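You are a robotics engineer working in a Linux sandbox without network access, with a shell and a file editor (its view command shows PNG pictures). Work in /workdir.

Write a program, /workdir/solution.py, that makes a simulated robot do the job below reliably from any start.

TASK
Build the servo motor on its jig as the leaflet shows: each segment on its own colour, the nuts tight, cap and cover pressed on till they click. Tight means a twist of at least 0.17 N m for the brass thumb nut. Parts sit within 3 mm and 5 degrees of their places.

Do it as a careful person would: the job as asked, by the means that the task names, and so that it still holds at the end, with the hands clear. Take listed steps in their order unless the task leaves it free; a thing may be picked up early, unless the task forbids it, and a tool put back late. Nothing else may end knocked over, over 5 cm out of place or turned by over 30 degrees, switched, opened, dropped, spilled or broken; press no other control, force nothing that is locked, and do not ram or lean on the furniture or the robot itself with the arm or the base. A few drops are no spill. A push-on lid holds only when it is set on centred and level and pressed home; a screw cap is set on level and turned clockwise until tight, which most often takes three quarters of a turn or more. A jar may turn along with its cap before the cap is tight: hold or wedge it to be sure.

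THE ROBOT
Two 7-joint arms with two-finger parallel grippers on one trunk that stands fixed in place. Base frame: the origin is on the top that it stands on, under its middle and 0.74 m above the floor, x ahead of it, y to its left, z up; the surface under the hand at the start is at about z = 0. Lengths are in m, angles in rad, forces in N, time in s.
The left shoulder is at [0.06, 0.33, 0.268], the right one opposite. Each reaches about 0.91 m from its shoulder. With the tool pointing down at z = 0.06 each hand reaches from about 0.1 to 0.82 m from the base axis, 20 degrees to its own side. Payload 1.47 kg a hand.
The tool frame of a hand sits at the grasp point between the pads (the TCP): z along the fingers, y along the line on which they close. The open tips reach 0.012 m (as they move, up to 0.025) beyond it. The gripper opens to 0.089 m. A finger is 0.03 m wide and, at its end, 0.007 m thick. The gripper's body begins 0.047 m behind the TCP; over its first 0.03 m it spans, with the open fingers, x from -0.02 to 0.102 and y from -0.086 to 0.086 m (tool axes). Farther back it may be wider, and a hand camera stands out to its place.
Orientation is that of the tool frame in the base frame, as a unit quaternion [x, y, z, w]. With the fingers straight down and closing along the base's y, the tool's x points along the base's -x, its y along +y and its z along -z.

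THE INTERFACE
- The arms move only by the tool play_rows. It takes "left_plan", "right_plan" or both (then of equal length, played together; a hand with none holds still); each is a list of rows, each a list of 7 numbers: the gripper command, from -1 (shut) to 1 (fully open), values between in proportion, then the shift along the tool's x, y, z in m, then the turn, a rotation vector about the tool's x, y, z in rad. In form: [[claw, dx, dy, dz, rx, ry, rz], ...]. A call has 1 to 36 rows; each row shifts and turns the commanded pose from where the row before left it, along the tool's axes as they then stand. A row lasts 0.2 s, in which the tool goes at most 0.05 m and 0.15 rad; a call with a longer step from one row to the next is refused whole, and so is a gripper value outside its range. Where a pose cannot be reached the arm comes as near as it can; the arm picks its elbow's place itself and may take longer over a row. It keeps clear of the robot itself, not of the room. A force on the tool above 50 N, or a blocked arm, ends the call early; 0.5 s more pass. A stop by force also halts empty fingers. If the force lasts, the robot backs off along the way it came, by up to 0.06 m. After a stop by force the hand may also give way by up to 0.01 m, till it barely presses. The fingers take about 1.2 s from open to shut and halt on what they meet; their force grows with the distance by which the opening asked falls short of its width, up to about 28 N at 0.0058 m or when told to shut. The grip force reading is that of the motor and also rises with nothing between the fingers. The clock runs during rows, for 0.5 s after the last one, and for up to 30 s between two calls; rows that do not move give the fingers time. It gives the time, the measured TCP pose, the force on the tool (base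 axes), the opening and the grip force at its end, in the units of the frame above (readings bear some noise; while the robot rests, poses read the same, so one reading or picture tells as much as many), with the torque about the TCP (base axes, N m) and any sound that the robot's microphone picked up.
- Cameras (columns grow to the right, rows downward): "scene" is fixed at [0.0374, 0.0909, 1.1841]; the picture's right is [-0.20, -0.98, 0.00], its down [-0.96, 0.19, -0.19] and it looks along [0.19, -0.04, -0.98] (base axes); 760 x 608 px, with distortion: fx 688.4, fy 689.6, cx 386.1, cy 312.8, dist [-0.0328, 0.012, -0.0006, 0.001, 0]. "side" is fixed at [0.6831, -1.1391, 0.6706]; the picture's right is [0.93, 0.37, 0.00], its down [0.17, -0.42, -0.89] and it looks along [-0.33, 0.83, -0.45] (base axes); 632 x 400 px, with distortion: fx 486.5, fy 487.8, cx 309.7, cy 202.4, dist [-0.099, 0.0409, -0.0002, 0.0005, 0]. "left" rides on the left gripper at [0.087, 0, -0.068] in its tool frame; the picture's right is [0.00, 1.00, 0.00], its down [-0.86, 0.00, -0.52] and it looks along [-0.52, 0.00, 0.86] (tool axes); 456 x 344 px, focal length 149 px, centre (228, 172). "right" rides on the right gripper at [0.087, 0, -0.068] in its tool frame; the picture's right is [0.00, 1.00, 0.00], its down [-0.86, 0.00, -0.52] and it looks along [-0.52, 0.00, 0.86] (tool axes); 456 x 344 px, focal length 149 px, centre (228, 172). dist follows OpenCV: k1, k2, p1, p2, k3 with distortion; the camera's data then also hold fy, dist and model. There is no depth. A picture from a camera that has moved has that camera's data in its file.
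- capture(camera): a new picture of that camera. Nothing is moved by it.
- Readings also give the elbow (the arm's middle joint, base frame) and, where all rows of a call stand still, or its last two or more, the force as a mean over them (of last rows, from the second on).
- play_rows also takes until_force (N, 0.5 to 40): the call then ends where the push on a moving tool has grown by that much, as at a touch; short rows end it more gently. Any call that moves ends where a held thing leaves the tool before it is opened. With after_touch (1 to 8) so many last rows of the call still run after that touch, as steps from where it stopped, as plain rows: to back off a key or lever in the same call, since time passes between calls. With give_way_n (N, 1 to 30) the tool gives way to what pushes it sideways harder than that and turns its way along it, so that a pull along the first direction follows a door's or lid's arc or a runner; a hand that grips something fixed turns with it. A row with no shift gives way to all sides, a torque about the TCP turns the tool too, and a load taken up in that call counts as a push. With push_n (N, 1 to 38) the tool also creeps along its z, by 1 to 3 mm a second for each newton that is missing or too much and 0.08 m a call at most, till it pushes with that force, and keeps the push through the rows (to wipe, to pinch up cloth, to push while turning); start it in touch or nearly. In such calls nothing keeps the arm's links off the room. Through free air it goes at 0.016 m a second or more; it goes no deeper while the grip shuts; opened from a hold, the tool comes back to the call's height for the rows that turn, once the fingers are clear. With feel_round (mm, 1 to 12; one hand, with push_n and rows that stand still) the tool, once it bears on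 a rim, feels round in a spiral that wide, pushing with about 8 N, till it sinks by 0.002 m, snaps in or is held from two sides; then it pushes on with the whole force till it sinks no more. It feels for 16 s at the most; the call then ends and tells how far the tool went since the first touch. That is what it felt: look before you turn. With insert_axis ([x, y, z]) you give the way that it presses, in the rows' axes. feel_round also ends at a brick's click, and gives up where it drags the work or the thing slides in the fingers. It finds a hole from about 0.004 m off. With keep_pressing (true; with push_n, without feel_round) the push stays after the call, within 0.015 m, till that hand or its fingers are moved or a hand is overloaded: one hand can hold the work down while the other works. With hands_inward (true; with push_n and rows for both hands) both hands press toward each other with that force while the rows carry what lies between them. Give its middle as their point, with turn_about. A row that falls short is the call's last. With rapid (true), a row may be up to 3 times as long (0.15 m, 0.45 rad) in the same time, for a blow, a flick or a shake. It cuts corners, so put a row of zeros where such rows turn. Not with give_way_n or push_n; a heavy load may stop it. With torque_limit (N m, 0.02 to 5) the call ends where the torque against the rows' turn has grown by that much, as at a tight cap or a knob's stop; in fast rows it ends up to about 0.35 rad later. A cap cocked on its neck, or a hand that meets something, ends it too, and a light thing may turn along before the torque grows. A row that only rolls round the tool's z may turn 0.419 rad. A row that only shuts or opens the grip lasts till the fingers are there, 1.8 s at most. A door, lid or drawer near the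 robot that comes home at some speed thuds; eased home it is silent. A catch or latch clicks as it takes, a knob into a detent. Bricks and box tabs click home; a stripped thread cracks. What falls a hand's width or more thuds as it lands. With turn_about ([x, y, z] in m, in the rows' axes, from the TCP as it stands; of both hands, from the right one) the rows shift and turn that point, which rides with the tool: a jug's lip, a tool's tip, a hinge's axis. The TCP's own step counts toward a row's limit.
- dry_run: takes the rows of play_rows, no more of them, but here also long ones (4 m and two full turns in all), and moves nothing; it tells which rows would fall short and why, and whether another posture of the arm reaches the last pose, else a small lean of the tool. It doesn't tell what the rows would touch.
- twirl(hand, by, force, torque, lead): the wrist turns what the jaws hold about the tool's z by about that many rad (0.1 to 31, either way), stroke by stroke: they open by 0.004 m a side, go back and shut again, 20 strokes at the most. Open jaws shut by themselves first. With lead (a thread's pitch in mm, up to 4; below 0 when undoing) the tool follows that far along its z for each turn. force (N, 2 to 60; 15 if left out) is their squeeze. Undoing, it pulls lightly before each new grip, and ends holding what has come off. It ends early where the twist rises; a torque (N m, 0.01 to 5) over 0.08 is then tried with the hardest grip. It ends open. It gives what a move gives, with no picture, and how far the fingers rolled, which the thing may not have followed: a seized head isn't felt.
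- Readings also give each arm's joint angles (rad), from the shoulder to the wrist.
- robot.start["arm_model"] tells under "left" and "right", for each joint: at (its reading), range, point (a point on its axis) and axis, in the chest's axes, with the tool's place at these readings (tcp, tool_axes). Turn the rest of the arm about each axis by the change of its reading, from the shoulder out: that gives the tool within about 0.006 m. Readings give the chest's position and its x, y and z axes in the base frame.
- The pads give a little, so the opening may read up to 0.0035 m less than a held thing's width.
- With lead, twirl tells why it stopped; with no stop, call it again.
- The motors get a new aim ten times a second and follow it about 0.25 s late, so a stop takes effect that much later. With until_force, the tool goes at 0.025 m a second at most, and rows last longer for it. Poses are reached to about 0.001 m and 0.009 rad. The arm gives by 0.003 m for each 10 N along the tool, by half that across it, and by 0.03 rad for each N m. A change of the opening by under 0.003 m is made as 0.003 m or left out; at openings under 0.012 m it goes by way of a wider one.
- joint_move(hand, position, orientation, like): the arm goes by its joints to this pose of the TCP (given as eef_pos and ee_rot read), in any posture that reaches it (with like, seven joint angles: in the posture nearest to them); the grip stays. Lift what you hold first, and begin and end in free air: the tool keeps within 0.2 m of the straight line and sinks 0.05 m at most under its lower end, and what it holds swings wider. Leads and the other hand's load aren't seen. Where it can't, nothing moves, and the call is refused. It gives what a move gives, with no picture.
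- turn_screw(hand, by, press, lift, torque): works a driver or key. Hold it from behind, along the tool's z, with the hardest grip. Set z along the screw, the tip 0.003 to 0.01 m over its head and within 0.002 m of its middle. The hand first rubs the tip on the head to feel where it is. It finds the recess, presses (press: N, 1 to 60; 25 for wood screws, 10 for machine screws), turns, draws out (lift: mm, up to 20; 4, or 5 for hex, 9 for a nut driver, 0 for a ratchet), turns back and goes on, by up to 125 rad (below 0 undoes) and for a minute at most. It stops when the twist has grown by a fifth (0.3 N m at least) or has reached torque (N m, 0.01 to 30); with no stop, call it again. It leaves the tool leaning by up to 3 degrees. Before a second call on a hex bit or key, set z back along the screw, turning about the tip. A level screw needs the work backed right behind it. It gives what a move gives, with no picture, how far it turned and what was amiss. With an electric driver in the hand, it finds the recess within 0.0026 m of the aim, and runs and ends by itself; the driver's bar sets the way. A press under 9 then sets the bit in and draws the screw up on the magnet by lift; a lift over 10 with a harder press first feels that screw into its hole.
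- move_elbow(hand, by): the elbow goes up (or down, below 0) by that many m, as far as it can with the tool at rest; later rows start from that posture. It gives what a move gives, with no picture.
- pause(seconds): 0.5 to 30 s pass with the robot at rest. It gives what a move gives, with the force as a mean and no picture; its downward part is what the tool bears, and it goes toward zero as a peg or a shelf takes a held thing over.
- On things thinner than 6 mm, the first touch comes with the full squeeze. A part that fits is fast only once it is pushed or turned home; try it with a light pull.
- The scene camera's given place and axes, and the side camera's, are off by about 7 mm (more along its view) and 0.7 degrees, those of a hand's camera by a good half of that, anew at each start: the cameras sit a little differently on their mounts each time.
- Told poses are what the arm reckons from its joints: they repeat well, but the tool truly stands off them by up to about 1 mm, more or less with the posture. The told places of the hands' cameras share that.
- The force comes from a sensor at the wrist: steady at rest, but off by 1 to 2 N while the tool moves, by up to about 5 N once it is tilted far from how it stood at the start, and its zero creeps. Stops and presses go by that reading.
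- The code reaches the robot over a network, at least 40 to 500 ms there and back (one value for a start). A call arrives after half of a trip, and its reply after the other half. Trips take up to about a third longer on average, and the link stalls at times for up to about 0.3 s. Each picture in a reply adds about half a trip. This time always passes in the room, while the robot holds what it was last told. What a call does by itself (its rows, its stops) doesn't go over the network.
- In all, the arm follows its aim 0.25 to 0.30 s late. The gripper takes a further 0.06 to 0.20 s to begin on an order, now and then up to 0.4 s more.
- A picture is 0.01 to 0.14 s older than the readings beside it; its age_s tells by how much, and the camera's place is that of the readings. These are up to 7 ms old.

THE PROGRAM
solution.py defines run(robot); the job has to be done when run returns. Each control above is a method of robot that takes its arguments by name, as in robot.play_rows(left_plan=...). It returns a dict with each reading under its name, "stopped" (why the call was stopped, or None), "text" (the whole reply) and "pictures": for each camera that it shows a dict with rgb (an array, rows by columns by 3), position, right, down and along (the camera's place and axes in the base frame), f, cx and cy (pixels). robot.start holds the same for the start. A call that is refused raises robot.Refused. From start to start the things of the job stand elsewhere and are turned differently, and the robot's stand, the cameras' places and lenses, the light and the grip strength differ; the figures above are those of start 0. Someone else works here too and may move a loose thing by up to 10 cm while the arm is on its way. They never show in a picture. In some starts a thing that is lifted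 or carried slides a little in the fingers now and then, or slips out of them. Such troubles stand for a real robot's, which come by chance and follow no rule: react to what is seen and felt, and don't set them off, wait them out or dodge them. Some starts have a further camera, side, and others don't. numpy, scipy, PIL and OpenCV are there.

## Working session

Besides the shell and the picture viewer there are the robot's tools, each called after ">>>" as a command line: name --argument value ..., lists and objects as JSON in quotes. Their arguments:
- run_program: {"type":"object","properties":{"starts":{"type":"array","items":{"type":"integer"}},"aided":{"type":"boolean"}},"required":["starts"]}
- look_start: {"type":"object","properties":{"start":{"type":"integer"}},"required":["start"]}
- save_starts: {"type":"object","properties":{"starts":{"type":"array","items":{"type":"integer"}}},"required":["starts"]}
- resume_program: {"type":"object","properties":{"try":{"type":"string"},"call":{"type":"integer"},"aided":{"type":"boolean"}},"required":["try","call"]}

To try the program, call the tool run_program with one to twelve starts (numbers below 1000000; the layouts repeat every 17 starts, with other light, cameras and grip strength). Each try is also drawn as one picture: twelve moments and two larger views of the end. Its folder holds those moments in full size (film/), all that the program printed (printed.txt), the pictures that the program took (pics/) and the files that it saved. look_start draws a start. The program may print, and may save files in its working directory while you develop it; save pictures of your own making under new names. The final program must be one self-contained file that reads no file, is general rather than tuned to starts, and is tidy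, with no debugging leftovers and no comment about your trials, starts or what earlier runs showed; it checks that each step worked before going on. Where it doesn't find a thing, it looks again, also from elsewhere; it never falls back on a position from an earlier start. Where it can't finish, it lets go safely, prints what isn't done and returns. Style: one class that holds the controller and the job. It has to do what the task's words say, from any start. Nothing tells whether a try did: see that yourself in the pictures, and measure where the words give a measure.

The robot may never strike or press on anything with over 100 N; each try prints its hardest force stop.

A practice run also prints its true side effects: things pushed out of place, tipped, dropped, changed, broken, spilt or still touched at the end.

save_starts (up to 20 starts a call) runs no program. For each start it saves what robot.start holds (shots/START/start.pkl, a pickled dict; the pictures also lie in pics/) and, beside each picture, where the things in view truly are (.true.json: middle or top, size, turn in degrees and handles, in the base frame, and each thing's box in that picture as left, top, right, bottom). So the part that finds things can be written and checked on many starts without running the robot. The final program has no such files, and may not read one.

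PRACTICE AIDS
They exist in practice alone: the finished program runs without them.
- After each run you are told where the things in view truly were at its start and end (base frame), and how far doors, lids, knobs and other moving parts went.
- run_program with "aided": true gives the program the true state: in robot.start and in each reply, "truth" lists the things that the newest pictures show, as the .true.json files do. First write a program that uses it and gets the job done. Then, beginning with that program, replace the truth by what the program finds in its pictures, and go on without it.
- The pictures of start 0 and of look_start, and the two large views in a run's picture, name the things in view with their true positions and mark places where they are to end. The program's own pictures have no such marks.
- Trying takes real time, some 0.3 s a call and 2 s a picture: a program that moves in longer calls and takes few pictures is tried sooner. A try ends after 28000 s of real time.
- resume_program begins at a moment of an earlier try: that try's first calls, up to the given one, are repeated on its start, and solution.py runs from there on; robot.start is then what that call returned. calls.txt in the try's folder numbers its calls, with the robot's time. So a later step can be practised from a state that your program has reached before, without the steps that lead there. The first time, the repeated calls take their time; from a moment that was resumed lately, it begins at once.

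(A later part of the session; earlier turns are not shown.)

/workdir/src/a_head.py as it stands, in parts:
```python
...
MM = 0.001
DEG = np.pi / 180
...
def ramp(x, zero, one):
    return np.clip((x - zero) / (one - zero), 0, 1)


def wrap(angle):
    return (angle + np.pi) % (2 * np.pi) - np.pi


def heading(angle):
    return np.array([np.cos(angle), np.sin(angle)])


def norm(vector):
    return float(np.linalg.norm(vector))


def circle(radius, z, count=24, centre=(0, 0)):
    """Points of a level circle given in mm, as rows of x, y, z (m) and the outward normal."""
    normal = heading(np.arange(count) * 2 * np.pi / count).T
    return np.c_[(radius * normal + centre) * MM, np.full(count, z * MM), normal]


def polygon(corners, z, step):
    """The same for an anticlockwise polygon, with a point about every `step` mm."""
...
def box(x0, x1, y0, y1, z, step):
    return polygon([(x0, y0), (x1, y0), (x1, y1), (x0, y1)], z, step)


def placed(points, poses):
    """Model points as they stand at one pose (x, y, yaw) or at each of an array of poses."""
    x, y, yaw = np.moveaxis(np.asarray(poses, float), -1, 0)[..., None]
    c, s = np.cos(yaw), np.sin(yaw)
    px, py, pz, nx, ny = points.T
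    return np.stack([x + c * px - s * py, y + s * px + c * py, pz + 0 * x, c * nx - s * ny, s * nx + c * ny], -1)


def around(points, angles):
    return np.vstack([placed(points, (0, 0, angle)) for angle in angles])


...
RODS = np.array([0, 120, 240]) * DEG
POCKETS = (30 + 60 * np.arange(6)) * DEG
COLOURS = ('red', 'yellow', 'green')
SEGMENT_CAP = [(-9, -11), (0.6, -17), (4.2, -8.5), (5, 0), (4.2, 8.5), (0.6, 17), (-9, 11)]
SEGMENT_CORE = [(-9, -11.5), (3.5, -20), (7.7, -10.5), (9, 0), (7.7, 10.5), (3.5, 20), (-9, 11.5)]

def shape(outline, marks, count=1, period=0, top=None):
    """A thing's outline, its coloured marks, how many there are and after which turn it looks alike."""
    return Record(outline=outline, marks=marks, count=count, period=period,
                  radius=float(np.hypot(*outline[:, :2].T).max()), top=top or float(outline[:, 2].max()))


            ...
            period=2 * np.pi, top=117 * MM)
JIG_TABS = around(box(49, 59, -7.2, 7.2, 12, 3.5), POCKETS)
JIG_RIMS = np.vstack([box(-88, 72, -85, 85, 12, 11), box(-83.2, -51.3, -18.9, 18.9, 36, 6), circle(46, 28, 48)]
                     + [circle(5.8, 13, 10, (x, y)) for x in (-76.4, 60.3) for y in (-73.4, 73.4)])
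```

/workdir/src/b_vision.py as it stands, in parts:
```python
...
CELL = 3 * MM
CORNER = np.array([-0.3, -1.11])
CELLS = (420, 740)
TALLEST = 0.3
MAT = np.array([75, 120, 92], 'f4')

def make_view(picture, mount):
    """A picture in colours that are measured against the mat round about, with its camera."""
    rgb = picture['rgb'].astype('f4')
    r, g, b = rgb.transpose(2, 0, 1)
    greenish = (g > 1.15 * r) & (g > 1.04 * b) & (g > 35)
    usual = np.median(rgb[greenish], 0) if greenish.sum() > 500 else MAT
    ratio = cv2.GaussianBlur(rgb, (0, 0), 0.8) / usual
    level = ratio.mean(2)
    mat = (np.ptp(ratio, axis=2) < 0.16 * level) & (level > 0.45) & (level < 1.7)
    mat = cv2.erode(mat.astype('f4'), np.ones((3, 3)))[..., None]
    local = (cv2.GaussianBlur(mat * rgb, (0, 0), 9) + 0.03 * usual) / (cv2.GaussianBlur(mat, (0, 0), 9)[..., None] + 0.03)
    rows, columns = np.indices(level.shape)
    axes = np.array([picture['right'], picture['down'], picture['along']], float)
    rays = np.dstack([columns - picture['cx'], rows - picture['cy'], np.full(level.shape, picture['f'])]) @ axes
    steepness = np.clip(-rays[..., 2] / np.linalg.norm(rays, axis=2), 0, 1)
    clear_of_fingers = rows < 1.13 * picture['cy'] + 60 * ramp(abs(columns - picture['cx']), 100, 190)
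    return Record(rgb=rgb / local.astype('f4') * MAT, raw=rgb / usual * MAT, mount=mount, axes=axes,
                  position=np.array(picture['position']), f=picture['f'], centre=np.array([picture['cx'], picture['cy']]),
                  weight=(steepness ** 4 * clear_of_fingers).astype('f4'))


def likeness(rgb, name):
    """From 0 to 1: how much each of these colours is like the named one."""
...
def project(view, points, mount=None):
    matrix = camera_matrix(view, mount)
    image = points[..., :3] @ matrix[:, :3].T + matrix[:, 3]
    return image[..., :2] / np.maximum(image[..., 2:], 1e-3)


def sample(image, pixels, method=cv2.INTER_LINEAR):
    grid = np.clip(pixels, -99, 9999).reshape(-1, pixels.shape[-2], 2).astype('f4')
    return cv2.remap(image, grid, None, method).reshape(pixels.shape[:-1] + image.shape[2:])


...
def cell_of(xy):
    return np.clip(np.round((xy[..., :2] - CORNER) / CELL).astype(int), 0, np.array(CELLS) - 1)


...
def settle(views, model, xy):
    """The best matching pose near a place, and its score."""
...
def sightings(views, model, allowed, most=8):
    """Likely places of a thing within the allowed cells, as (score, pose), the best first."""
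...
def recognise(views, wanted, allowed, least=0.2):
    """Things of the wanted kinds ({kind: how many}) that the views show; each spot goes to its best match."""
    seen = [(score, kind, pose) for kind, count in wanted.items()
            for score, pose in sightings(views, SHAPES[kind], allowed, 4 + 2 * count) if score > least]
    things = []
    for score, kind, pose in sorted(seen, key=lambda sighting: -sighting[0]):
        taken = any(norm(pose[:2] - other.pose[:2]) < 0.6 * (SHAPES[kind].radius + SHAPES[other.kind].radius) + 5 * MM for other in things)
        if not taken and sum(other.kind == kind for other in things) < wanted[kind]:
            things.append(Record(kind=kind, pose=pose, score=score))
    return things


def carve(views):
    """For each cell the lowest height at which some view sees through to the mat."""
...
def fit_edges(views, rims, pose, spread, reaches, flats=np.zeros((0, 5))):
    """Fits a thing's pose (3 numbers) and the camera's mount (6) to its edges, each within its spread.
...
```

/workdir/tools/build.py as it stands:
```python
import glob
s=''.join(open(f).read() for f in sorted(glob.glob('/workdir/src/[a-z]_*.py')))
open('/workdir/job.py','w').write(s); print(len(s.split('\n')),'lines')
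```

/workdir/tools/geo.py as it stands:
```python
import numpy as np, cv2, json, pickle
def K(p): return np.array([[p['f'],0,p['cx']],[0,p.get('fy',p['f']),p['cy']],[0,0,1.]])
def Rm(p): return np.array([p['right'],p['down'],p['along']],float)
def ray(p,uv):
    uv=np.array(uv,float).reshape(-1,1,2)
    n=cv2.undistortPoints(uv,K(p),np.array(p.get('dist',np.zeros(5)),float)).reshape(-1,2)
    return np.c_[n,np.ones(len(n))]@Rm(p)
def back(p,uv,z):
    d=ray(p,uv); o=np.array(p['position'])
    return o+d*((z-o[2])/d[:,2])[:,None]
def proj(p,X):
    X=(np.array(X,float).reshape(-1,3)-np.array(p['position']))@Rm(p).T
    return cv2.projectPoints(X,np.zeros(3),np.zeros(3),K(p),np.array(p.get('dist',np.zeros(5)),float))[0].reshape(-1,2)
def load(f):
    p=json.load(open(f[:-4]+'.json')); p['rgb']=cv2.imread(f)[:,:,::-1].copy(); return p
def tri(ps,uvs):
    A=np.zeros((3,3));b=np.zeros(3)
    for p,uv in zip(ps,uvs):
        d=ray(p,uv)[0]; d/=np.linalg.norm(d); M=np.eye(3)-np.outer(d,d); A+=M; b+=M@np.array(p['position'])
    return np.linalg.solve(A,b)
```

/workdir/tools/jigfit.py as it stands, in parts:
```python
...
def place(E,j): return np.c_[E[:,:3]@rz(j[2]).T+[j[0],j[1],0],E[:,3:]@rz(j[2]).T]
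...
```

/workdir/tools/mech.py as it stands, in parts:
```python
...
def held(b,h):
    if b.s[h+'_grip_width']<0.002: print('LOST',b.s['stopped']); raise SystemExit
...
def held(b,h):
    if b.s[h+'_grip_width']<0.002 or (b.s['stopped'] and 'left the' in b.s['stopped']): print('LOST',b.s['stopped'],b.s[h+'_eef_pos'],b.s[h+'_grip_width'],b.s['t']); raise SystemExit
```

View /workdir/v/a.png

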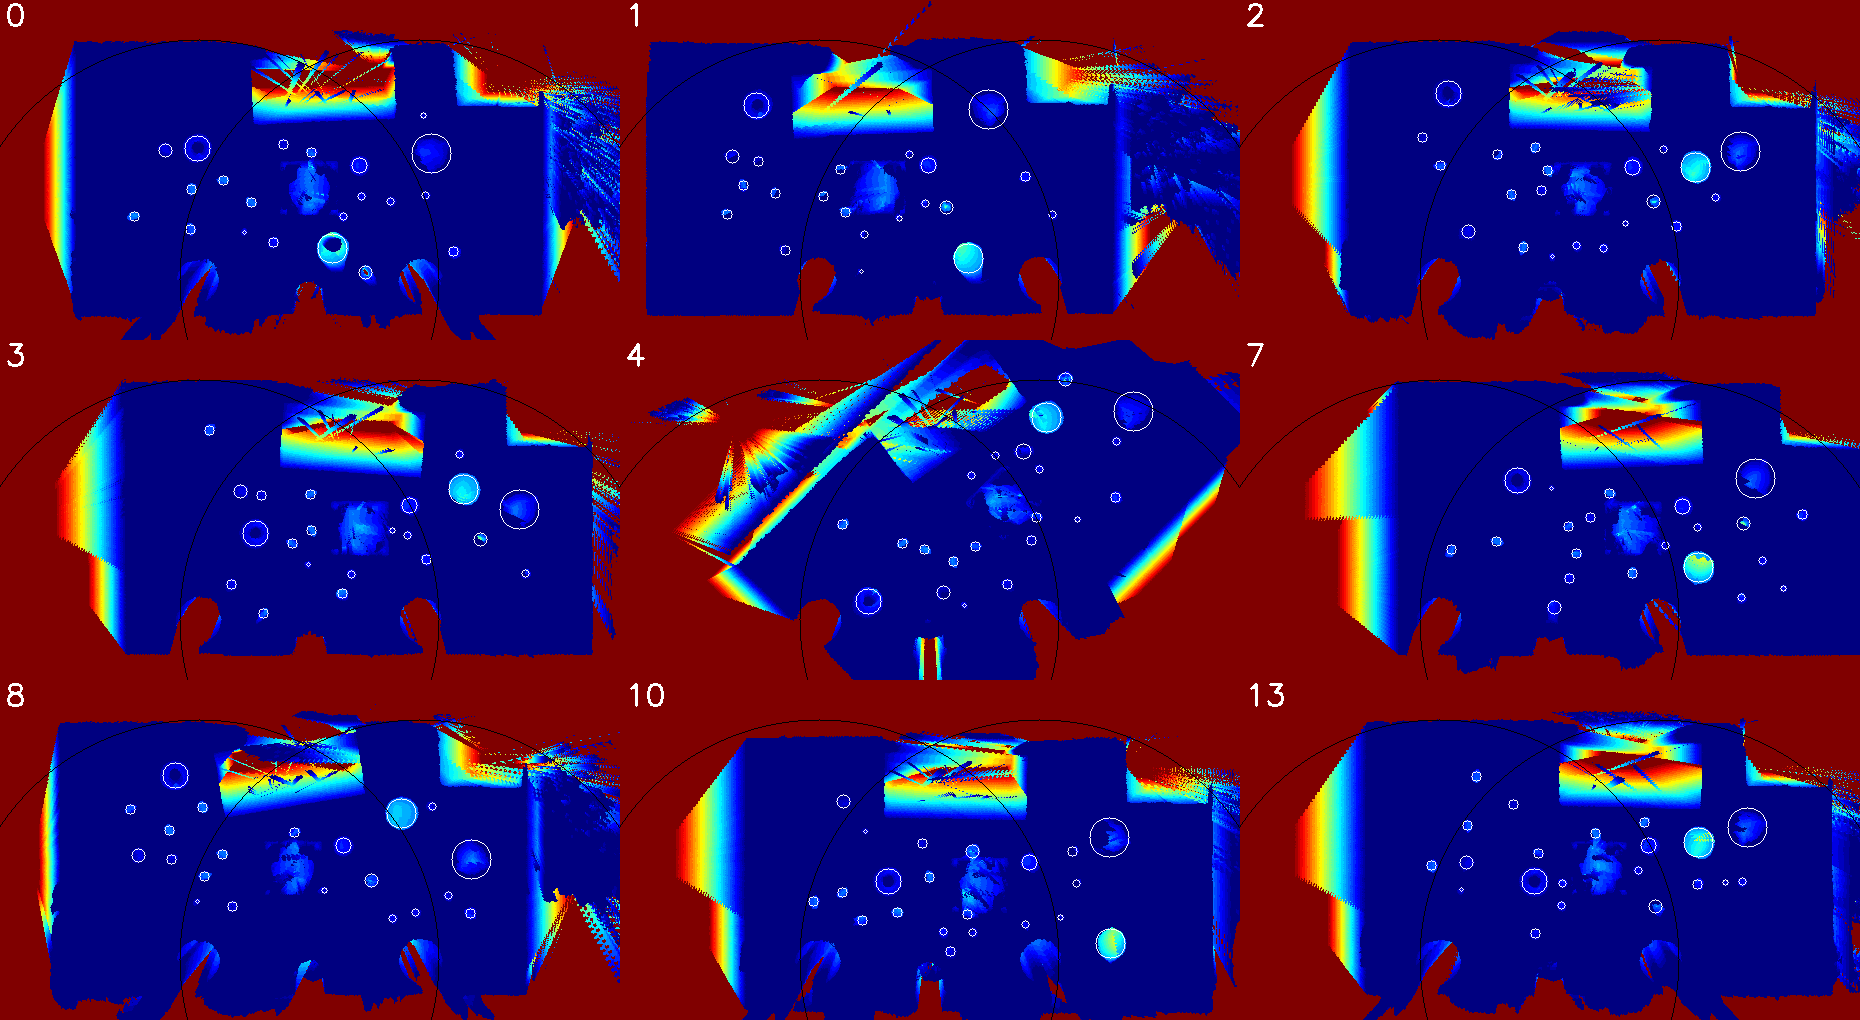

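```bash
cd /workdir
cat runs/014_start0/solution.py | head -50; tail -25 runs/027_start0/printed.txt | cut -c1-330; tail -12 runs/029_start0/printed.txt | cut -c1-300; tail -3 runs/029_start0/calls.txt | cut -c1-250
```

```text
import sys
sys.path.insert(0,'/workdir/tools')
from mech import *
def run(robot):
    b=M(robot)
    b.park('right'); h='left'
    near=np.array([0.465,0.078])
    for i in range(3):
        jm(b,h,[*near,0.22],0)
        t=b.truth(h,'bearing',near)
        b.take(h,*grasp(t['centre'],-1.2,0.032,0.003),0.032,yaw=-1.2,zup=0.16)
        jm(b,h,[*JIG,0.17],0)
        if b.s[h+'_grip_width']>0.01: break
    b.seat(h,*grasp(JIG,0,0.032,0.034),0.003,tag='bearing')
    b.grip(h,0.04); b.up(h,0.2)
    b.show('bearing')
    for h,name,near,k,sg,tilt in (('left','red',(0.354,0.257),0,-1,0),('left','yellow',(0.329,0.353),1,-1,0),('left','green',(0.44,-0.007),2,1,0),('left','red',(0.291,0.172),3,1,0),('left','yellow',(0.247,0.526),4,1,0),('left','green',(0.209,0.354),5,1,-0.52)):
        jm(b,h,[near[0]+.05,near[1]-.05,0.22],np.pi if h=='left' else 0.5)
        t=b.truth(h,name,np.array(near))
        a=np.radians(t['yaw']); A=np.radians(30+60*k)
        w,x,y,z=(0.018,0,0.005,0.030) if not tilt else (0.014,-0.002,0,0.044)
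        if k==2: w,x,y,z=0.014,-0.002,0.003,0.044
        c=np.array(t['centre'][:2])+x*u(a)+y*u(a+np.pi/2)
        b.take(h,*grasp(c,a+sg*np.pi/2,w,z,tilt),w,yaw=a+sg*np.pi/2,tilt=tilt,zup=0.19)
        P=JIG+(0.032+x)*u(A)+y*u(A+np.pi/2)
        p,R=grasp(P,A+sg*np.pi/2,w,z+0.028,tilt)
        jm(b,h,[*p[:2],0.22],A+sg*np.pi/2,tilt)
        b.move(h,p+[0,0,0.06],R);snap(b,h,f's{k}a')
        b.lower(h,0.045,step=0.005)
        b.seat(h,p,R,0.006,tag=name,probes=((0,0),(1,0),(-1,0),(0,1),(0,-1))); snap(b,h,f's{k}b')
        b.grip(h,w+0.006); b.up(h,0.14); snap(b,h,f's{k}d'); b.up(h,0.22)
    b.show('segment')
    jm(b,h,[0.452,0.333,0.22],0)
    t=b.truth(h,'ring',np.array([0.452,0.333]))
    b.take(h,*grasp(t['centre'],0,0.080,0.002),0.08,yaw=0)
    jm(b,h,[*JIG,0.2],0)
    b.seat(h,*grasp(JIG,0,0.08,0.081),0.003,tag='ring',probes=((0,0),(1,0),(-1,0),(0,1),(0,-1)))
    b.grip(h,0.0888); b.up(h,0.15); snap(b,h,'r3'); b.up(h,0.25)
    b.show('ring')
    b.park('left')
short right [ 0.3131 -0.0467  0.1384] [0.0001 0.0003 0.0064]
short right [ 0.3131 -0.0467  0.1334] [0.0001 0.0004 0.0113]
['stops so far: 1, the hardest at 68 N', 'fingers rolled: 2.967', 'strokes: 2', 'stopped: the grip shut on nothing']
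short right [0.3941 0.0001 0.1384] [-0.0003  0.0004  0.0062]
short right [0.3941 0.0001 0.1334] [-0.0005  0.0004  0.0112]
['stops so far: 1, the hardest at 68 N', 'fingers rolled: 0.0', 'strokes: 0', 'stopped: the jaws are shut, and hold nothing']
    front shield [0.336, -0.008, 0.106] 150.0 0 [0.092, 0.119]
    brass thumb nut [0.313, 0.047, 0.118] -67.0 0 [0.111, 0.125]
    brass thumb nut [0.313, -0.047, 0.113] -131.0 0 [0.106, 0.12]
    brass thumb nut [0.394, 0.0, 0.113] 30.0 0 [0.106, 0.12]
short right [0.3131 0.0469 0.1434] [0.0005 0.0001 0.0058]
short right [0.3131 0.0469 0.1384] [0.0004 0.0002 0.0107]
STOPPED stopped in row 1 (right hand): the force on the tool passed its limit at 69 N (the readings are from after the stop); the commanded pose is now the measured one
short right [0.3131 0.0469 0.1334] [0.0003 0.     0.0158]
['stops so far: 2, the hardest at 69 N', 'fingers rolled: 0.0', 'strokes: 0', 'stopped: the jaws are shut, and hold nothing']
short right [ 0.3131 -0.0467  0.1384] [ 0.0001 -0.0002  0.0063]
short right [ 0.3131 -0.0467  0.1334] [ 0.0001 -0.0001  0.0113]
['stops so far: 2, the hardest at 69 N', 'fingers rolled: 0.0', 'strokes: 0', 'stopped: the jaws are shut, and hold nothing']
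short right [0.3941 0.0001 0.1384] [0.0002 0.0001 0.0063]
short right [0.3941 0.0001 0.1334] [0.0003 0.0001 0.0113]
['stops so far: 2, the hardest at 69 N', 'fingers rolled: 0.0', 'strokes: 0', 'stopped: the jaws are shut, and hold nothing']
    front shield [0.336, -0.008, 0.106] 150.0 0 [0.092, 0.119]
    brass thumb nut [0.313, 0.047, 0.118] -68.0 0 [0.111, 0.125]
    brass thumb nut [0.313, -0.047, 0.113] -132.0 0 [0.106, 0.12]
    brass thumb nut [0.394, 0.0, 0.113] 31.0 0 [0.106, 0.12]
take [0.  0.2 0.2] 0.0156 0.0156 [0.4, 0.9, 0.0]
down           t=528 p=[340.4  -0.1 190.3] tipz=165.3 w=15.6 F=[0.  1.1 0.4] T=[-0.14  0.06  0.  ] stopped in row 14 (left hand): the force on the tool changed by as much as was asked; the commanded pose now lies on the row's line, as far along as the tool got []
["stopped in row 14 (left hand): the force on the tool changed by as much as was asked; the commanded pose now lies on the row's line, as far along as the tool got"]
    red shaft cap [0.341, 0.0, 0.168] -95.0 0 [0.16, 0.175]
down           t=530 p=[340.1  -0.2 190.3] tipz=165.3 w=15.6 F=[0.1 1.  0.9] T=[-0.11  0.06  0.01] stopped in row 8 (left hand): the force on the tool changed by as much as was asked; the commanded pose now lies on the row's line, as far along as the tool got []
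["stopped in row 8 (left hand): the force on the tool changed by as much as was asked; the commanded pose now lies on the row's line, as far along as the tool got"]
    red shaft cap [0.34, 0.0, 0.168] -95.0 1 [0.16, 0.175]
down           t=533 p=[340.8  -0.8 188.9] tipz=163.9 w=15.6 F=[0.1 1.1 0.8] T=[-0.23  0.03  0.  ] stopped in row 14 (left hand): the force on the tool changed by as much as was asked; the commanded pose now lies on the row's line, as far along as the tool got []
['heard: snap', "stopped in row 14 (left hand): the force on the tool changed by as much as was asked; the commanded pose now lies on the row's line, as far along as the tool got"]
    red shaft cap [0.341, -0.001, 0.166] -95.0 1 [0.159, 0.174]
    red shaft cap [0.34, 0.0, 0.166] -95.0 0 [0.159, 0.174]
{'name': 'black terminal cover', 'centre': [0.446, 0.432, 0.007], 'size': [0.04, 0.034, 0.014], 'yaw': 27.0, 'tilt': 0, 'foot_top_z': [0.0, 0.014]}
434 535.5 s capture
435 538.4 s joint_move
436 538.5 s capture
```

```bash
cd /workdir && python3 - <<'E'
s=open('src/a_head.py').read()
i=s.index("def shape("); j=s.index("JIG_TABS")
s=s[:i]+'''def shape(outline, marks, blocks, count=1, period=0, rims=None):
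    """A thing's outline, its coloured marks and the blocks (x, y, half sizes, corner radius, top; mm) it fills.

    It looks the same after a turn by its period, and after any turn where that is 0.
    """
    blocks = np.array(blocks, float) * MM
    return Record(outline=outline, marks=marks, blocks=blocks, count=count, period=period, top=blocks[:, 5].max(),
                  rims=outline if rims is None else rims, radius=float(np.hypot(*outline[:, :2].T).max()))


def face(z, *radii):
    return np.vstack([circle(radius, z, 12) for radius in radii])


def disc(radius, height, colour, marked, count=1):
    return shape(circle(radius, height), [(colour, face(height, *marked))], [(0, 0, 0, 0, radius, height)], count,
                 rims=circle(radius, height, 48))


def segment(colour):
    return shape(polygon(SEGMENT_CORE, 46, 5), [(colour, polygon(np.array(SEGMENT_CAP) * (0.5, 0.7) - (1, 0), 51, 4))],
                 [(0, 0, 5, 16, 4, 51)], count=2, period=2 * np.pi, rims=polygon(SEGMENT_CAP, 51, 2))


SHAPES = {
    'bearing': disc(16, 10, 'steel', (8, 11, 14), count=2),
    **{colour + ' segment': segment(colour) for colour in COLOURS},
    'ring': disc(40, 10, 'orange', (27, 31, 35)),
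    'rotor': shape(circle(21, 45), [('dark', face(45, 13, 17)), ('solid', np.vstack([circle(0, z, 1) for z in range(69, 140, 10)]))],
                   [(0, 0, 0, 0, 21, 47), (0, 0, 0, 0, 7, 95), (0, 0, 0, 0, 4, 139)], rims=circle(21, 45, 48)),
    'housing': disc(46, 68, 'blue', (43, 44)),
    'shield': shape(np.vstack([around(circle(46, 12, 48)[3:14], RODS), around(circle(8, 12, 12, (54, 0))[[0, 1, 2, 3, 9, 10, 11]], RODS)]),
                    [('light', face(13, 28, 40)), ('light', around(circle(5, 12, 6, (53, 0)), RODS))],
                    [(0, 0, 0, 0, 46, 13), (0, 0, 0, 0, 20, 27)] + [(*54 * heading(rod), 0, 0, 9, 13) for rod in RODS], period=2 * np.pi / 3),
    'nut': disc(12, 14, 'brass', (6, 9), count=3),
    'seal': disc(13, 10, 'brown', (9, 10.5)),
    'spacer': disc(9, 10, 'dark', (3, 6)),
    'pulley': disc(17.4, 22, 'light', (8, 11, 14)),
    'cover': shape(box(-17, 17, -20, 20, 14, 4), [('dark', np.vstack([box(-11, 11, -14, 14, 14, 7), face(14, 4)]))],
                   [(0, 0, 17, 20, 0, 14)], period=np.pi),
    'cap': disc(7.8, 14, 'red', (2, 4)),
    'stand': shape(circle(26, 14), [('light', face(22, 12, 18))], [(0, 0, 0, 0, 29, 26)]),
}
JIG = shape(box(-88, 72, -85, 85, 12, 14),
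            [('dark', np.vstack([box(-60, 50, -76, 76, 12, 20), box(40, 64, -60, 60, 12, 30)])),
             ('light', np.vstack([circle(43, 30), circle(19, 33, 12)])),
             ('light', box(-82, -52.5, -17.7, 17.7, 36, 8)),
             ('vivid', around(np.vstack([circle(2, 12, 3, (54, 0)), circle(2, 28, 3, (31, 0))]), POCKETS))],
            [(-8, 0, 80, 85, 0, 12), (0, 0, 0, 0, 46, 30), (-67, -5, 16, 24, 0, 34)]
            + [(x, y, 0, 0, 6, 19) for x in (-76.4, 60.3) for y in (-73.4, 73.4)]
            + [(*54 * heading(rod), 0, 0, 3, 117) for rod in RODS], period=2 * np.pi)
'''+s[j:]
open('src/a_head.py','w').write(s)
s=open('src/b_vision.py').read()
s=s.replace("np.ptp(ratio, axis=2) < 0.16 * level","np.ptp(ratio, axis=2) < 0.13 * level")
s=s.replace("MAT = np","GRID = CORNER + CELL * np.moveaxis(np.indices(CELLS), 0, -1)\nLEVELS = np.arange(1, 16) * TALLEST / 15\nMAT = np")
open('src/b_vision.py','w').write(s)
E
cat > src/c_hand.py <<'E'


# ---------------------------------------------------------------- the hand and its grips

SIDES = {'left': 1, 'right': -1}
WIDE = 88.8 * MM
CAMERA = np.array([87, 0, -68]) * MM
WRIST_LENGTH, WRIST_OFFSET = 0.2468, 0.076
UPPER_ARM, FOREARM = (0.0525, 0.293), (0.0775, 0.3425)
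UP = np.array([0, 0, 1.0])
ANY_YAW = np.arange(24) * 15 * DEG
SURVEY = ((0.3, 1.3), (0.5, 1.05), (0.3, 0.45), (0.55, 0.4), (0.55, -0.2), (0.3, -0.35), (0.55, -0.75), (0.28, -1.15))
PROBES = [(0, 0)] + [tuple(radius * MM * heading(angle * DEG)) for radius, step in ((0.9, 60), (1.9, 36))
                     for angle in range(0, 360, step)]


def turn(vector):
    return cv2.Rodrigues(np.asarray(vector, float))[0]


def turn_between(first, second):
    """The rotation vector, in the first frame's axes, that takes it to the second."""
    return Rotation.from_matrix(first.T @ second).as_rotvec()


def pointing_down(yaw, tilt=0):
    """Tool axes with the camera looking towards `yaw`; a tilt leans the hand's body away from the camera."""
    return turn(UP * yaw) @ np.diag([-1.0, 1, -1]) @ turn([0, tilt, 0])


def yaw_of(axes):
    return np.arctan2(-axes[0, 1], axes[1, 1])


def tip_depth(width):
    """How far the fingertips reach beyond the TCP at this opening."""
    return np.sqrt(0.055 ** 2 - (0.035465 - (WIDE - width) / 2) ** 2) - 0.030


def hand_points(width):
    """Points on the underside of the fingers, palm, camera and wrist, in tool axes."""
    fingers = [(x * MM, side * (width / 2 + share * thickness * MM), tip_depth(width) - rise * MM)
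               for rise, thickness in ((0, 7), (10, 8), (20, 14), (30, 20), (45, 29), (60, 42))
               for x in (-15, -7.5, 0, 7.5, 15) for share in (0, 0.5, 1) for side in (-1, 1)]
    palm = [(x * MM, y * MM, -47 * MM) for x in np.linspace(-20, 102, 16) for y in np.linspace(-48, 48, 13)]
    return np.vstack([fingers, palm, circle(42, -80, 16)[:, :3], circle(110, -190, 16)[:, :3]])


def grip(width, tips, yaw=0, tilt=0, at=(0, 0), shift=0, cost=0):
    """A way to hold a part (mm): where the TCP is and how the tool stands, in the part's own frame."""
    axes = pointing_down(yaw, tilt)
    middle = np.r_[at + shift * heading(yaw), max(tips, 1.5 + 15 * abs(np.sin(tilt)))] * MM
    return Record(width=width * MM, axes=axes, position=middle - axes[:, 2] * tip_depth(width * MM),
                  cost=cost + 5 * abs(tilt) + 0.15 * abs(shift))


def grips_across(width, tips, yaws=(0,), tilts=(0, -0.2, 0.2, -0.35), shifts=(0, 5, -5, 9, -9), at=(0, 0)):
    return [grip(width, tips, yaw, tilt, at, shift) for yaw in yaws for tilt in tilts for shift in shifts if not (tilt and shift)]


def segment_grips(before, after, rod_side):
    """Grips on a segment that keep the inner finger off the neighbours that already stand beside its pocket."""
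    yaws = (np.pi / 2, -np.pi / 2)
    if not (before and after):
        return [grip(18, 31, yaw, tilt, (0, 4.5 * (before - after))) for yaw in yaws for tilt in (0,)]
    lean = 30 * DEG
    return [grip(14, 44 + 15 * np.sin(lean), yaw, -rod_side * np.sign(yaw) * lean, (-2, rod_side * 15 * np.cos(lean)), cost=-2) for yaw in yaws]


def hold_pose(hold, pose, foot=0):
    """The tool's position and axes for a grip on a part at this pose (x, y, yaw) with its foot at this height."""
    about = turn(UP * pose[2])
    return np.r_[pose[:2], foot] + about @ hold.position, about @ hold.axes


def blocks_at(model, pose, foot=0):
    """A thing's blocks where it stands, as rows of x, y, half sizes, corner radius, top and yaw."""
    blocks = model.blocks
    return np.c_[pose[:2] + blocks[:, :2] @ turn(UP * pose[2])[:2, :2].T, blocks[:, 2:5], blocks[:, 5] + foot, np.full(len(blocks), pose[2])]


def gaps_beside(blocks, points):
    """The level distance from each point to each block."""
    x, y, half_x, half_y, radius, _, yaw = blocks.T
    dx, dy = points[..., :1] - x, points[..., 1:2] - y
    along, across = abs(dx * np.cos(yaw) + dy * np.sin(yaw)) - half_x, abs(dy * np.cos(yaw) - dx * np.sin(yaw)) - half_y
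    return np.hypot(np.maximum(along, 0), np.maximum(across, 0)) + np.minimum(np.maximum(along, across), 0) - radius


def step(kind, grips, foot, entry, at=(0, 0), yaws=ANY_YAW, release=None, felt=None, press=0):
    """One part's way onto the jig (mm, jig frame).

    Its foot may first meet the jig at `entry` and ends at `foot`; where the hand cannot take it that far, it is let go
    at `release`. `felt` is the opening with which the fingertips then feel for its top, `press` the push that it takes.
    """
    return Record(kind=kind, grips=grips, foot=foot * MM, entry=entry * MM, at=np.array(at) * MM, yaws=yaws,
                  release=(release or foot) * MM, felt=felt, press=press)
E
cat > src/d_robot.py <<'E'


class ServoBuilder:
    """Finds the jig and the parts, and builds the motor step by step."""

    def __init__(self, robot):
        self.robot = robot
        self.now = robot.start
        chest = np.array(robot.start['chest position'])
        self.arms = {}
        for hand in SIDES:
            model = {name: np.array(value, float) for name, value in robot.start['arm_model'][hand].items()}
            self.arms[hand] = Record(at=model['at'], limits=model['range'], points=model['point'] + chest, axes=model['axis'],
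                                     tcp=model['tcp'] + chest, tool=model['tool_axes'].T, shoulder=model['point'][1] + chest)
        self.opening = {hand: WIDE for hand in SIDES}
        self.mounts = {hand: np.zeros(6) for hand in SIDES}
        self.jig = {}
        self.colours = []
        self.loose = []
        self.built = []
        self.held = None
        self.active = None
        self.room = None

    # ------------------------------------------------------------ readings and plain moves

    def pose(self, hand):
        return np.array(self.now[hand + '_eef_pos']), Rotation.from_quat(self.now[hand + '_ee_rot']).as_matrix()

    def height(self, hand):
        return self.now[hand + '_eef_pos'][2]

    def width(self, hand):
        return self.now[hand + '_grip_width']

    def note(self, reply):
        """Takes in a reply; gives why the call stopped, and raises if the part in the hand is gone."""
        self.now = reply
        stopped = reply['stopped'] or ''
        if self.held and ('left the tool' in stopped or self.width(self.held.hand) < self.held.grip.width - 6 * MM):
            part, hand, self.held = self.held.part, self.held.hand, None
            part.pose, part.lost = np.r_[self.pose(hand)[0][:2], 0], True
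            self.loose.append(part)
            raise RuntimeError(f'the {part.kind} slipped out of the fingers')
        return stopped

    def play(self, hand, shift=np.zeros(3), roll=np.zeros(3), count=1, **options):
        """Shifts the tool (base axes) and turns it (its own axes) in equal rows."""
        claw, axes, rows = float(np.clip(2 * self.opening[hand] / WIDE - 1, -1, 1)), self.pose(hand)[1], []
        for _ in range(count):
            rows.append([claw, *(axes.T @ shift / count).tolist(), *(roll / count).tolist()])
            axes = axes @ turn(roll / count)
        return self.note(self.robot.play_rows(**{hand + '_plan': rows}, **options))

    def set_opening(self, hand, width):
        self.opening[hand] = min(width, WIDE)
        self.play(hand)
        return self.width(hand)

    def move(self, hand, position, axes=None, pace=30 * MM):
        """A straight move through free air."""
        here, stand = self.pose(hand)
        roll = np.zeros(3) if axes is None else turn_between(stand, axes)
        count = int(min(36, max(1, np.ceil(norm(position - here) / pace), np.ceil(norm(roll) / 0.12))))
        stopped = self.play(hand, position - here, roll, count)
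        if stopped or norm(self.pose(hand)[0] - position) > 6 * MM:
            raise RuntimeError(f'the {hand} hand did not get where it should: {stopped or "out of reach"}')

    def steady(self, hand, position, axes, drop=3 * MM):
        """Comes down onto a pose in small moves, each of which takes out what the last one left."""
        for rest in (1, 0.6, 0.3, 0):
            self.move(hand, position + UP * drop * rest, axes)

    def lower(self, hand, z, force=4, pace=2 * MM):
        """Straight down to this height; tells whether it met something on the way."""
        for _ in range(4):
            gap = min(self.height(hand) - z, 36 * pace)
            if gap < 0.7 * MM:
                return False
            if self.play(hand, -UP * gap, count=int(np.ceil(gap / pace - 1e-6)), until_force=force):
                return True
            if self.height(hand) - z < 2 * MM:
                return False
        return True

    # ------------------------------------------------------------ the arms' reach

    def forward(self, hand, joints):
        """The tool's position and axes at these joint angles, and how they change with each."""
        arm, about, shift, axes, points = self.arms[hand], np.eye(3), np.zeros(3), [], []
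        for axis, point, change in zip(arm.axes, arm.points, joints - arm.at):
            axes.append(about @ axis)
            points.append(about @ point + shift)
            about = about @ turn(axis * change)
            shift = points[-1] - about @ point
        position = about @ arm.tcp + shift
        return position, about @ arm.tool, np.vstack([np.cross(axes, position - points).T, np.transpose(axes)])

    def solve(self, hand, position, axes, joints):
        """Joint angles for a pose, near the given ones."""
        for _ in range(25):
            here, stand, slopes = self.forward(hand, joints)
            error = np.r_[position - here, stand @ turn_between(stand, axes)]
            if norm(error) < 2e-4:
                break
            change = slopes.T @ np.linalg.solve(slopes @ slopes.T + 1e-4 * np.eye(6), error)
            joints = np.clip(joints + change / max(1, norm(change) / 0.4), *self.arms[hand].limits.T)
        return joints

    def wrist(self, hand, position, axes):
        """The wrist's bearing, level distance and height as seen from the shoulder."""
        x, y, z = position - WRIST_LENGTH * axes[:, 2] - self.arms[hand].shoulder
        return np.arctan2(y, x), np.hypot(x, y), z

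    def upright_posture(self, hand, position, axes):
        """Joint angles with the elbow straight above the line from the shoulder to the wrist."""
        bearing, out, up = self.wrist(hand, position, axes)
        upper, fore, span = norm(UPPER_ARM), norm(FOREARM), np.hypot(out - WRIST_OFFSET, up)
        lift = np.arccos(np.clip((upper ** 2 + span ** 2 - fore ** 2) / (2 * upper * span), -1, 1))
        bend = np.arccos(np.clip((upper ** 2 + fore ** 2 - span ** 2) / (2 * upper * fore), -1, 1))
        shoulder = np.arctan2(out - WRIST_OFFSET, up) - lift - np.arctan2(*UPPER_ARM)
        elbow = np.pi - bend + np.arctan2(*UPPER_ARM) + np.arctan2(*FOREARM)
        roll = -wrap(yaw_of(axes) - bearing - np.pi)
        guess = np.array([-SIDES[hand] * bearing, shoulder, 0, elbow, 0, np.pi - shoulder - elbow, -SIDES[hand] * roll])
        return self.solve(hand, position, axes, np.clip(guess, *self.arms[hand].limits.T))

    def strain(self, hand, position, axes, lift=50 * MM):
        """How awkward a pose is for the arm, with room to lift from it; infinite where it is out of reach."""
        bearing, out, up = self.wrist(hand, position, axes)
        far, near = np.hypot(out - WRIST_OFFSET, up + lift), np.hypot(out, up)
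        roll = abs(wrap(yaw_of(axes) - bearing - np.pi))
        inner = min(norm((point - self.arms[hand].shoulder)[:2]) for point in (position, position + axes @ CAMERA - 0.05 * heading3(bearing)))
        if far > 0.64 or near < 0.19 or roll > 2.8 or inner < 0.095 or abs(bearing) > 2.3:
            return np.inf
        return 3 * ramp(far, 0.56, 0.64) ** 2 + 3 * ramp(near, 0.25, 0.19) ** 2 + 0.1 * roll + 2 * ramp(roll, 2.4, 2.8)

    def within_reach(self, hand, position, axes, z):
        """The point at this height over a position, moved in or out as far as the upright posture needs."""
        point = np.r_[position[:2], z]
        bearing, out, up = self.wrist(hand, point, axes)
        nearest, farthest = (WRIST_OFFSET + np.sqrt(max(span ** 2 - up ** 2, 0.09 ** 2)) for span in (0.15, 0.638))
        return point + heading3(bearing) * (np.clip(out, nearest, farthest) - out)

    # ------------------------------------------------------------ room to move

    def obstacles(self, without=None, motor=True):
        """The blocks of the robot's feet and mast, the jig, the loose things and what is built so far."""
        blocks = [[(*arm.shoulder[:2], 0, 0, 0.068, 0.02, 0), (*arm.shoulder[:2], 0, 0, 0.05, 0.15, 0)] for arm in self.arms.values()]
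        blocks.append([(0, 0, 0, 0, 0.055, 0.03, 0), (0, 0, 0, 0, 0.04, 1, 0)])
        blocks += [blocks_at(JIG, pose) for pose in list(self.jig.values())[:1]]
        blocks += [blocks_at(SHAPES[part.kind], part.pose, part.foot) for part in self.loose + self.built * motor
                   if part is not without and not part.lost]
        return np.vstack(blocks)

    def gap(self, points, blocks):
        """The least distance from the points to the blocks, and that to the fixed things of the room."""
        blocks = blocks[gaps_beside(blocks, points.mean(0)) < 0.25]
        to_blocks = np.maximum(gaps_beside(blocks, points), points[:, 2:] - blocks[:, 5]).min(initial=1)
        return to_blocks, np.maximum(self.room[tuple(cell_of(points).T)], points[:, 2:] - LEVELS).min()

    def body(self, hand):
        """Points of the hand as it is now, and of what it holds, in tool axes."""
        points = hand_points(self.width(hand))
        if self.held:
            hold, outline = self.held.grip, SHAPES[self.held.part.kind].outline[:, :3]
            foot = np.vstack([outline * (share, share, 0) for share in (1, 0.7, 0.35)])
            points = np.vstack([points, (foot - hold.position) @ hold.axes])
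        return points

    def awkwardness(self, hand, position, axes, width, blocks):
        """The cost of a tool pose by its reach and the room round it; infinite where it cannot be taken."""
        cost = self.strain(hand, position, axes)
        if cost == np.inf:
            return cost
        to_blocks, to_room = self.gap(position + hand_points(width) @ axes.T, blocks)
        if to_blocks < 1 * MM:
            return np.inf
        return cost + 2.5 * ramp(to_blocks, 10 * MM, 0) ** 2 + 12 * ramp(to_room, 25 * MM, 0) ** 2

    def hover(self, hand, position, axes, margin=18 * MM):
        """The lowest point straight above a position at which the hand is clear of everything."""
        points, blocks = position + self.body(hand) @ axes.T, self.obstacles()
        for lift in np.arange(0, 0.2, 8 * MM):
            if min(self.gap(points + UP * lift, blocks)[0], points[:, 2].min() + lift) > margin:
                break
        return position + UP * lift

    def rise(self, hand):
        """Straight up into free air, as far as the arm reaches there."""
        here, axes = self.pose(hand)
        goal = self.hover(hand, here, axes)
        if goal[2] > here[2] + MM:
            self.play(hand, UP * 6 * MM, count=2)
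            self.play(hand, UP * (goal[2] - self.height(hand)), count=int((goal[2] - here[2]) / (20 * MM)) + 1)

    def travel(self, hand, position, axes):
        """From free air to free air, as low as the things on the way allow; ends as near as the arm's reach allows."""
        if self.active not in (None, hand):
            self.park(self.active)
        self.active = hand
        (here, stand), points, blocks = self.pose(hand), self.body(hand), self.obstacles()

        def least_gap(poses):
            return min(min(self.gap(point + points @ frame.T, blocks)) for point, frame, *_ in poses)

        needed, routes = min(30 * MM, least_gap([(here, stand), (position, axes)]) - 3 * MM), []
        for z in np.arange(max(here[2], position[2]), 0.47, 25 * MM):
            first, last = self.within_reach(hand, here, stand, z), self.within_reach(hand, position, axes, z)
            begin = self.solve(hand, first, stand, np.array(self.now[hand + '_joint angles']))
            end = self.upright_posture(hand, last, axes)
            poses = [self.forward(hand, joints) for joints in np.linspace(begin, end, 8 + int(10 * norm(end - begin)))]
            poses += [(point, stand) for point in np.linspace(here, first, 5)] + [(point, axes) for point in np.linspace(last, position, 5)]
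            routes.append((least_gap(poses), -z, first, last, begin, end))
            if routes[-1][0] >= needed:
                break
        _, _, first, last, begin, end = max(routes, key=lambda route: route[:2])
        if norm(first - here) > 4 * MM:
            self.move(hand, first)
        for joints in np.linspace(begin, end, int(abs(end[0] - begin[0]) / 1.2) + 2)[1:-1]:
            self.swing(hand, *self.forward(hand, joints)[:2], joints)
        self.swing(hand, last, axes, end)
        if norm(last - position) > 4 * MM:
            self.move(hand, position, axes)

    def swing(self, hand, position, axes, joints):
        stopped = self.note(self.robot.joint_move(hand=hand, position=position.tolist(), like=joints.tolist(),
                                                  orientation=Rotation.from_matrix(axes).as_quat().tolist()))
        if stopped:
            raise RuntimeError(f'the {hand} arm was stopped: {stopped}')

    def polar_pose(self, hand, radius, bearing, z):
        """A pose by its distance and outward bearing from the shoulder, with the camera looking back."""
        bearing *= SIDES[hand]
        return np.r_[self.arms[hand].shoulder[:2] + radius * heading(bearing), z], pointing_down(bearing + np.pi)

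    def park(self, hand):
        self.active = None
        self.travel(hand, *self.polar_pose(hand, 0.33, 1.3, 0.36))
        self.active = None
E
cat > src/e_look.py <<'E'

    # ------------------------------------------------------------ looking

    def look(self, hand):
        return make_view(self.robot.capture(camera=hand)['pictures'][hand], self.mounts[hand])

    def map_room(self, heights):
        """Keeps, for each height level, how far each cell is from anything fixed that reaches it."""
        heights = cv2.morphologyEx(cv2.morphologyEx(heights, cv2.MORPH_OPEN, np.ones((3, 3))), cv2.MORPH_CLOSE, np.ones((7, 7)))
        self.room = np.dstack([CELL * cv2.distanceTransform((heights < level - 15 * MM).astype('u1'), cv2.DIST_L2, 3) for level in LEVELS])

    def survey(self):
        """Pictures of the whole bench from above everything that stands on it."""
        views = []
        for hand in SIDES:
            for radius, bearing in SURVEY:
                self.travel(hand, *self.polar_pose(hand, radius, bearing, 0.34))
                views.append(self.look(hand))
        return views

    def views_round(self, hand, xy, stations):
        """Pictures of a place from several sides; a station is a turn away from the hand's easiest yaw, and a height."""
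        views, bearing = [], self.wrist(hand, np.r_[xy, 0], pointing_down(0))[0]
        for away, z in stations:
            axes = pointing_down(bearing + np.pi + away)
            position = self.within_reach(hand, np.r_[xy, z] - 0.6 * axes @ CAMERA, axes, z)
            while position[2] < 0.34 and min(self.gap(position + self.body(hand) @ axes.T, self.obstacles())) < 20 * MM:
                position = self.within_reach(hand, position, axes, position[2] + 20 * MM)
            try:
                self.travel(hand, position, axes)
            except self.robot.Refused:
                continue
            views.append(self.look(hand))
        return views

    def calibrate(self, hand, guess):
        """Finds the camera's mount and the jig's pose, as this arm reckons it, from close pictures of the jig."""
        views = self.views_round(hand, guess[:2], ((0, 0.27), (-0.7, 0.18), (-2.1, 0.18), (0.7, 0.18), (2.1, 0.18)))
        numbers, agreement = fit_edges(views, JIG_RIMS, guess, [5 * MM, 5 * MM, 2 * DEG] + [4 * MM] * 3 + [0.007] * 3,
                                       (8, 6, 4, 3, 2, 2), JIG_TABS)
        if agreement < 0.45 or norm(numbers[3:6]) > 25 * MM:
            raise RuntimeError(f'the {hand} camera did not make out the jig')
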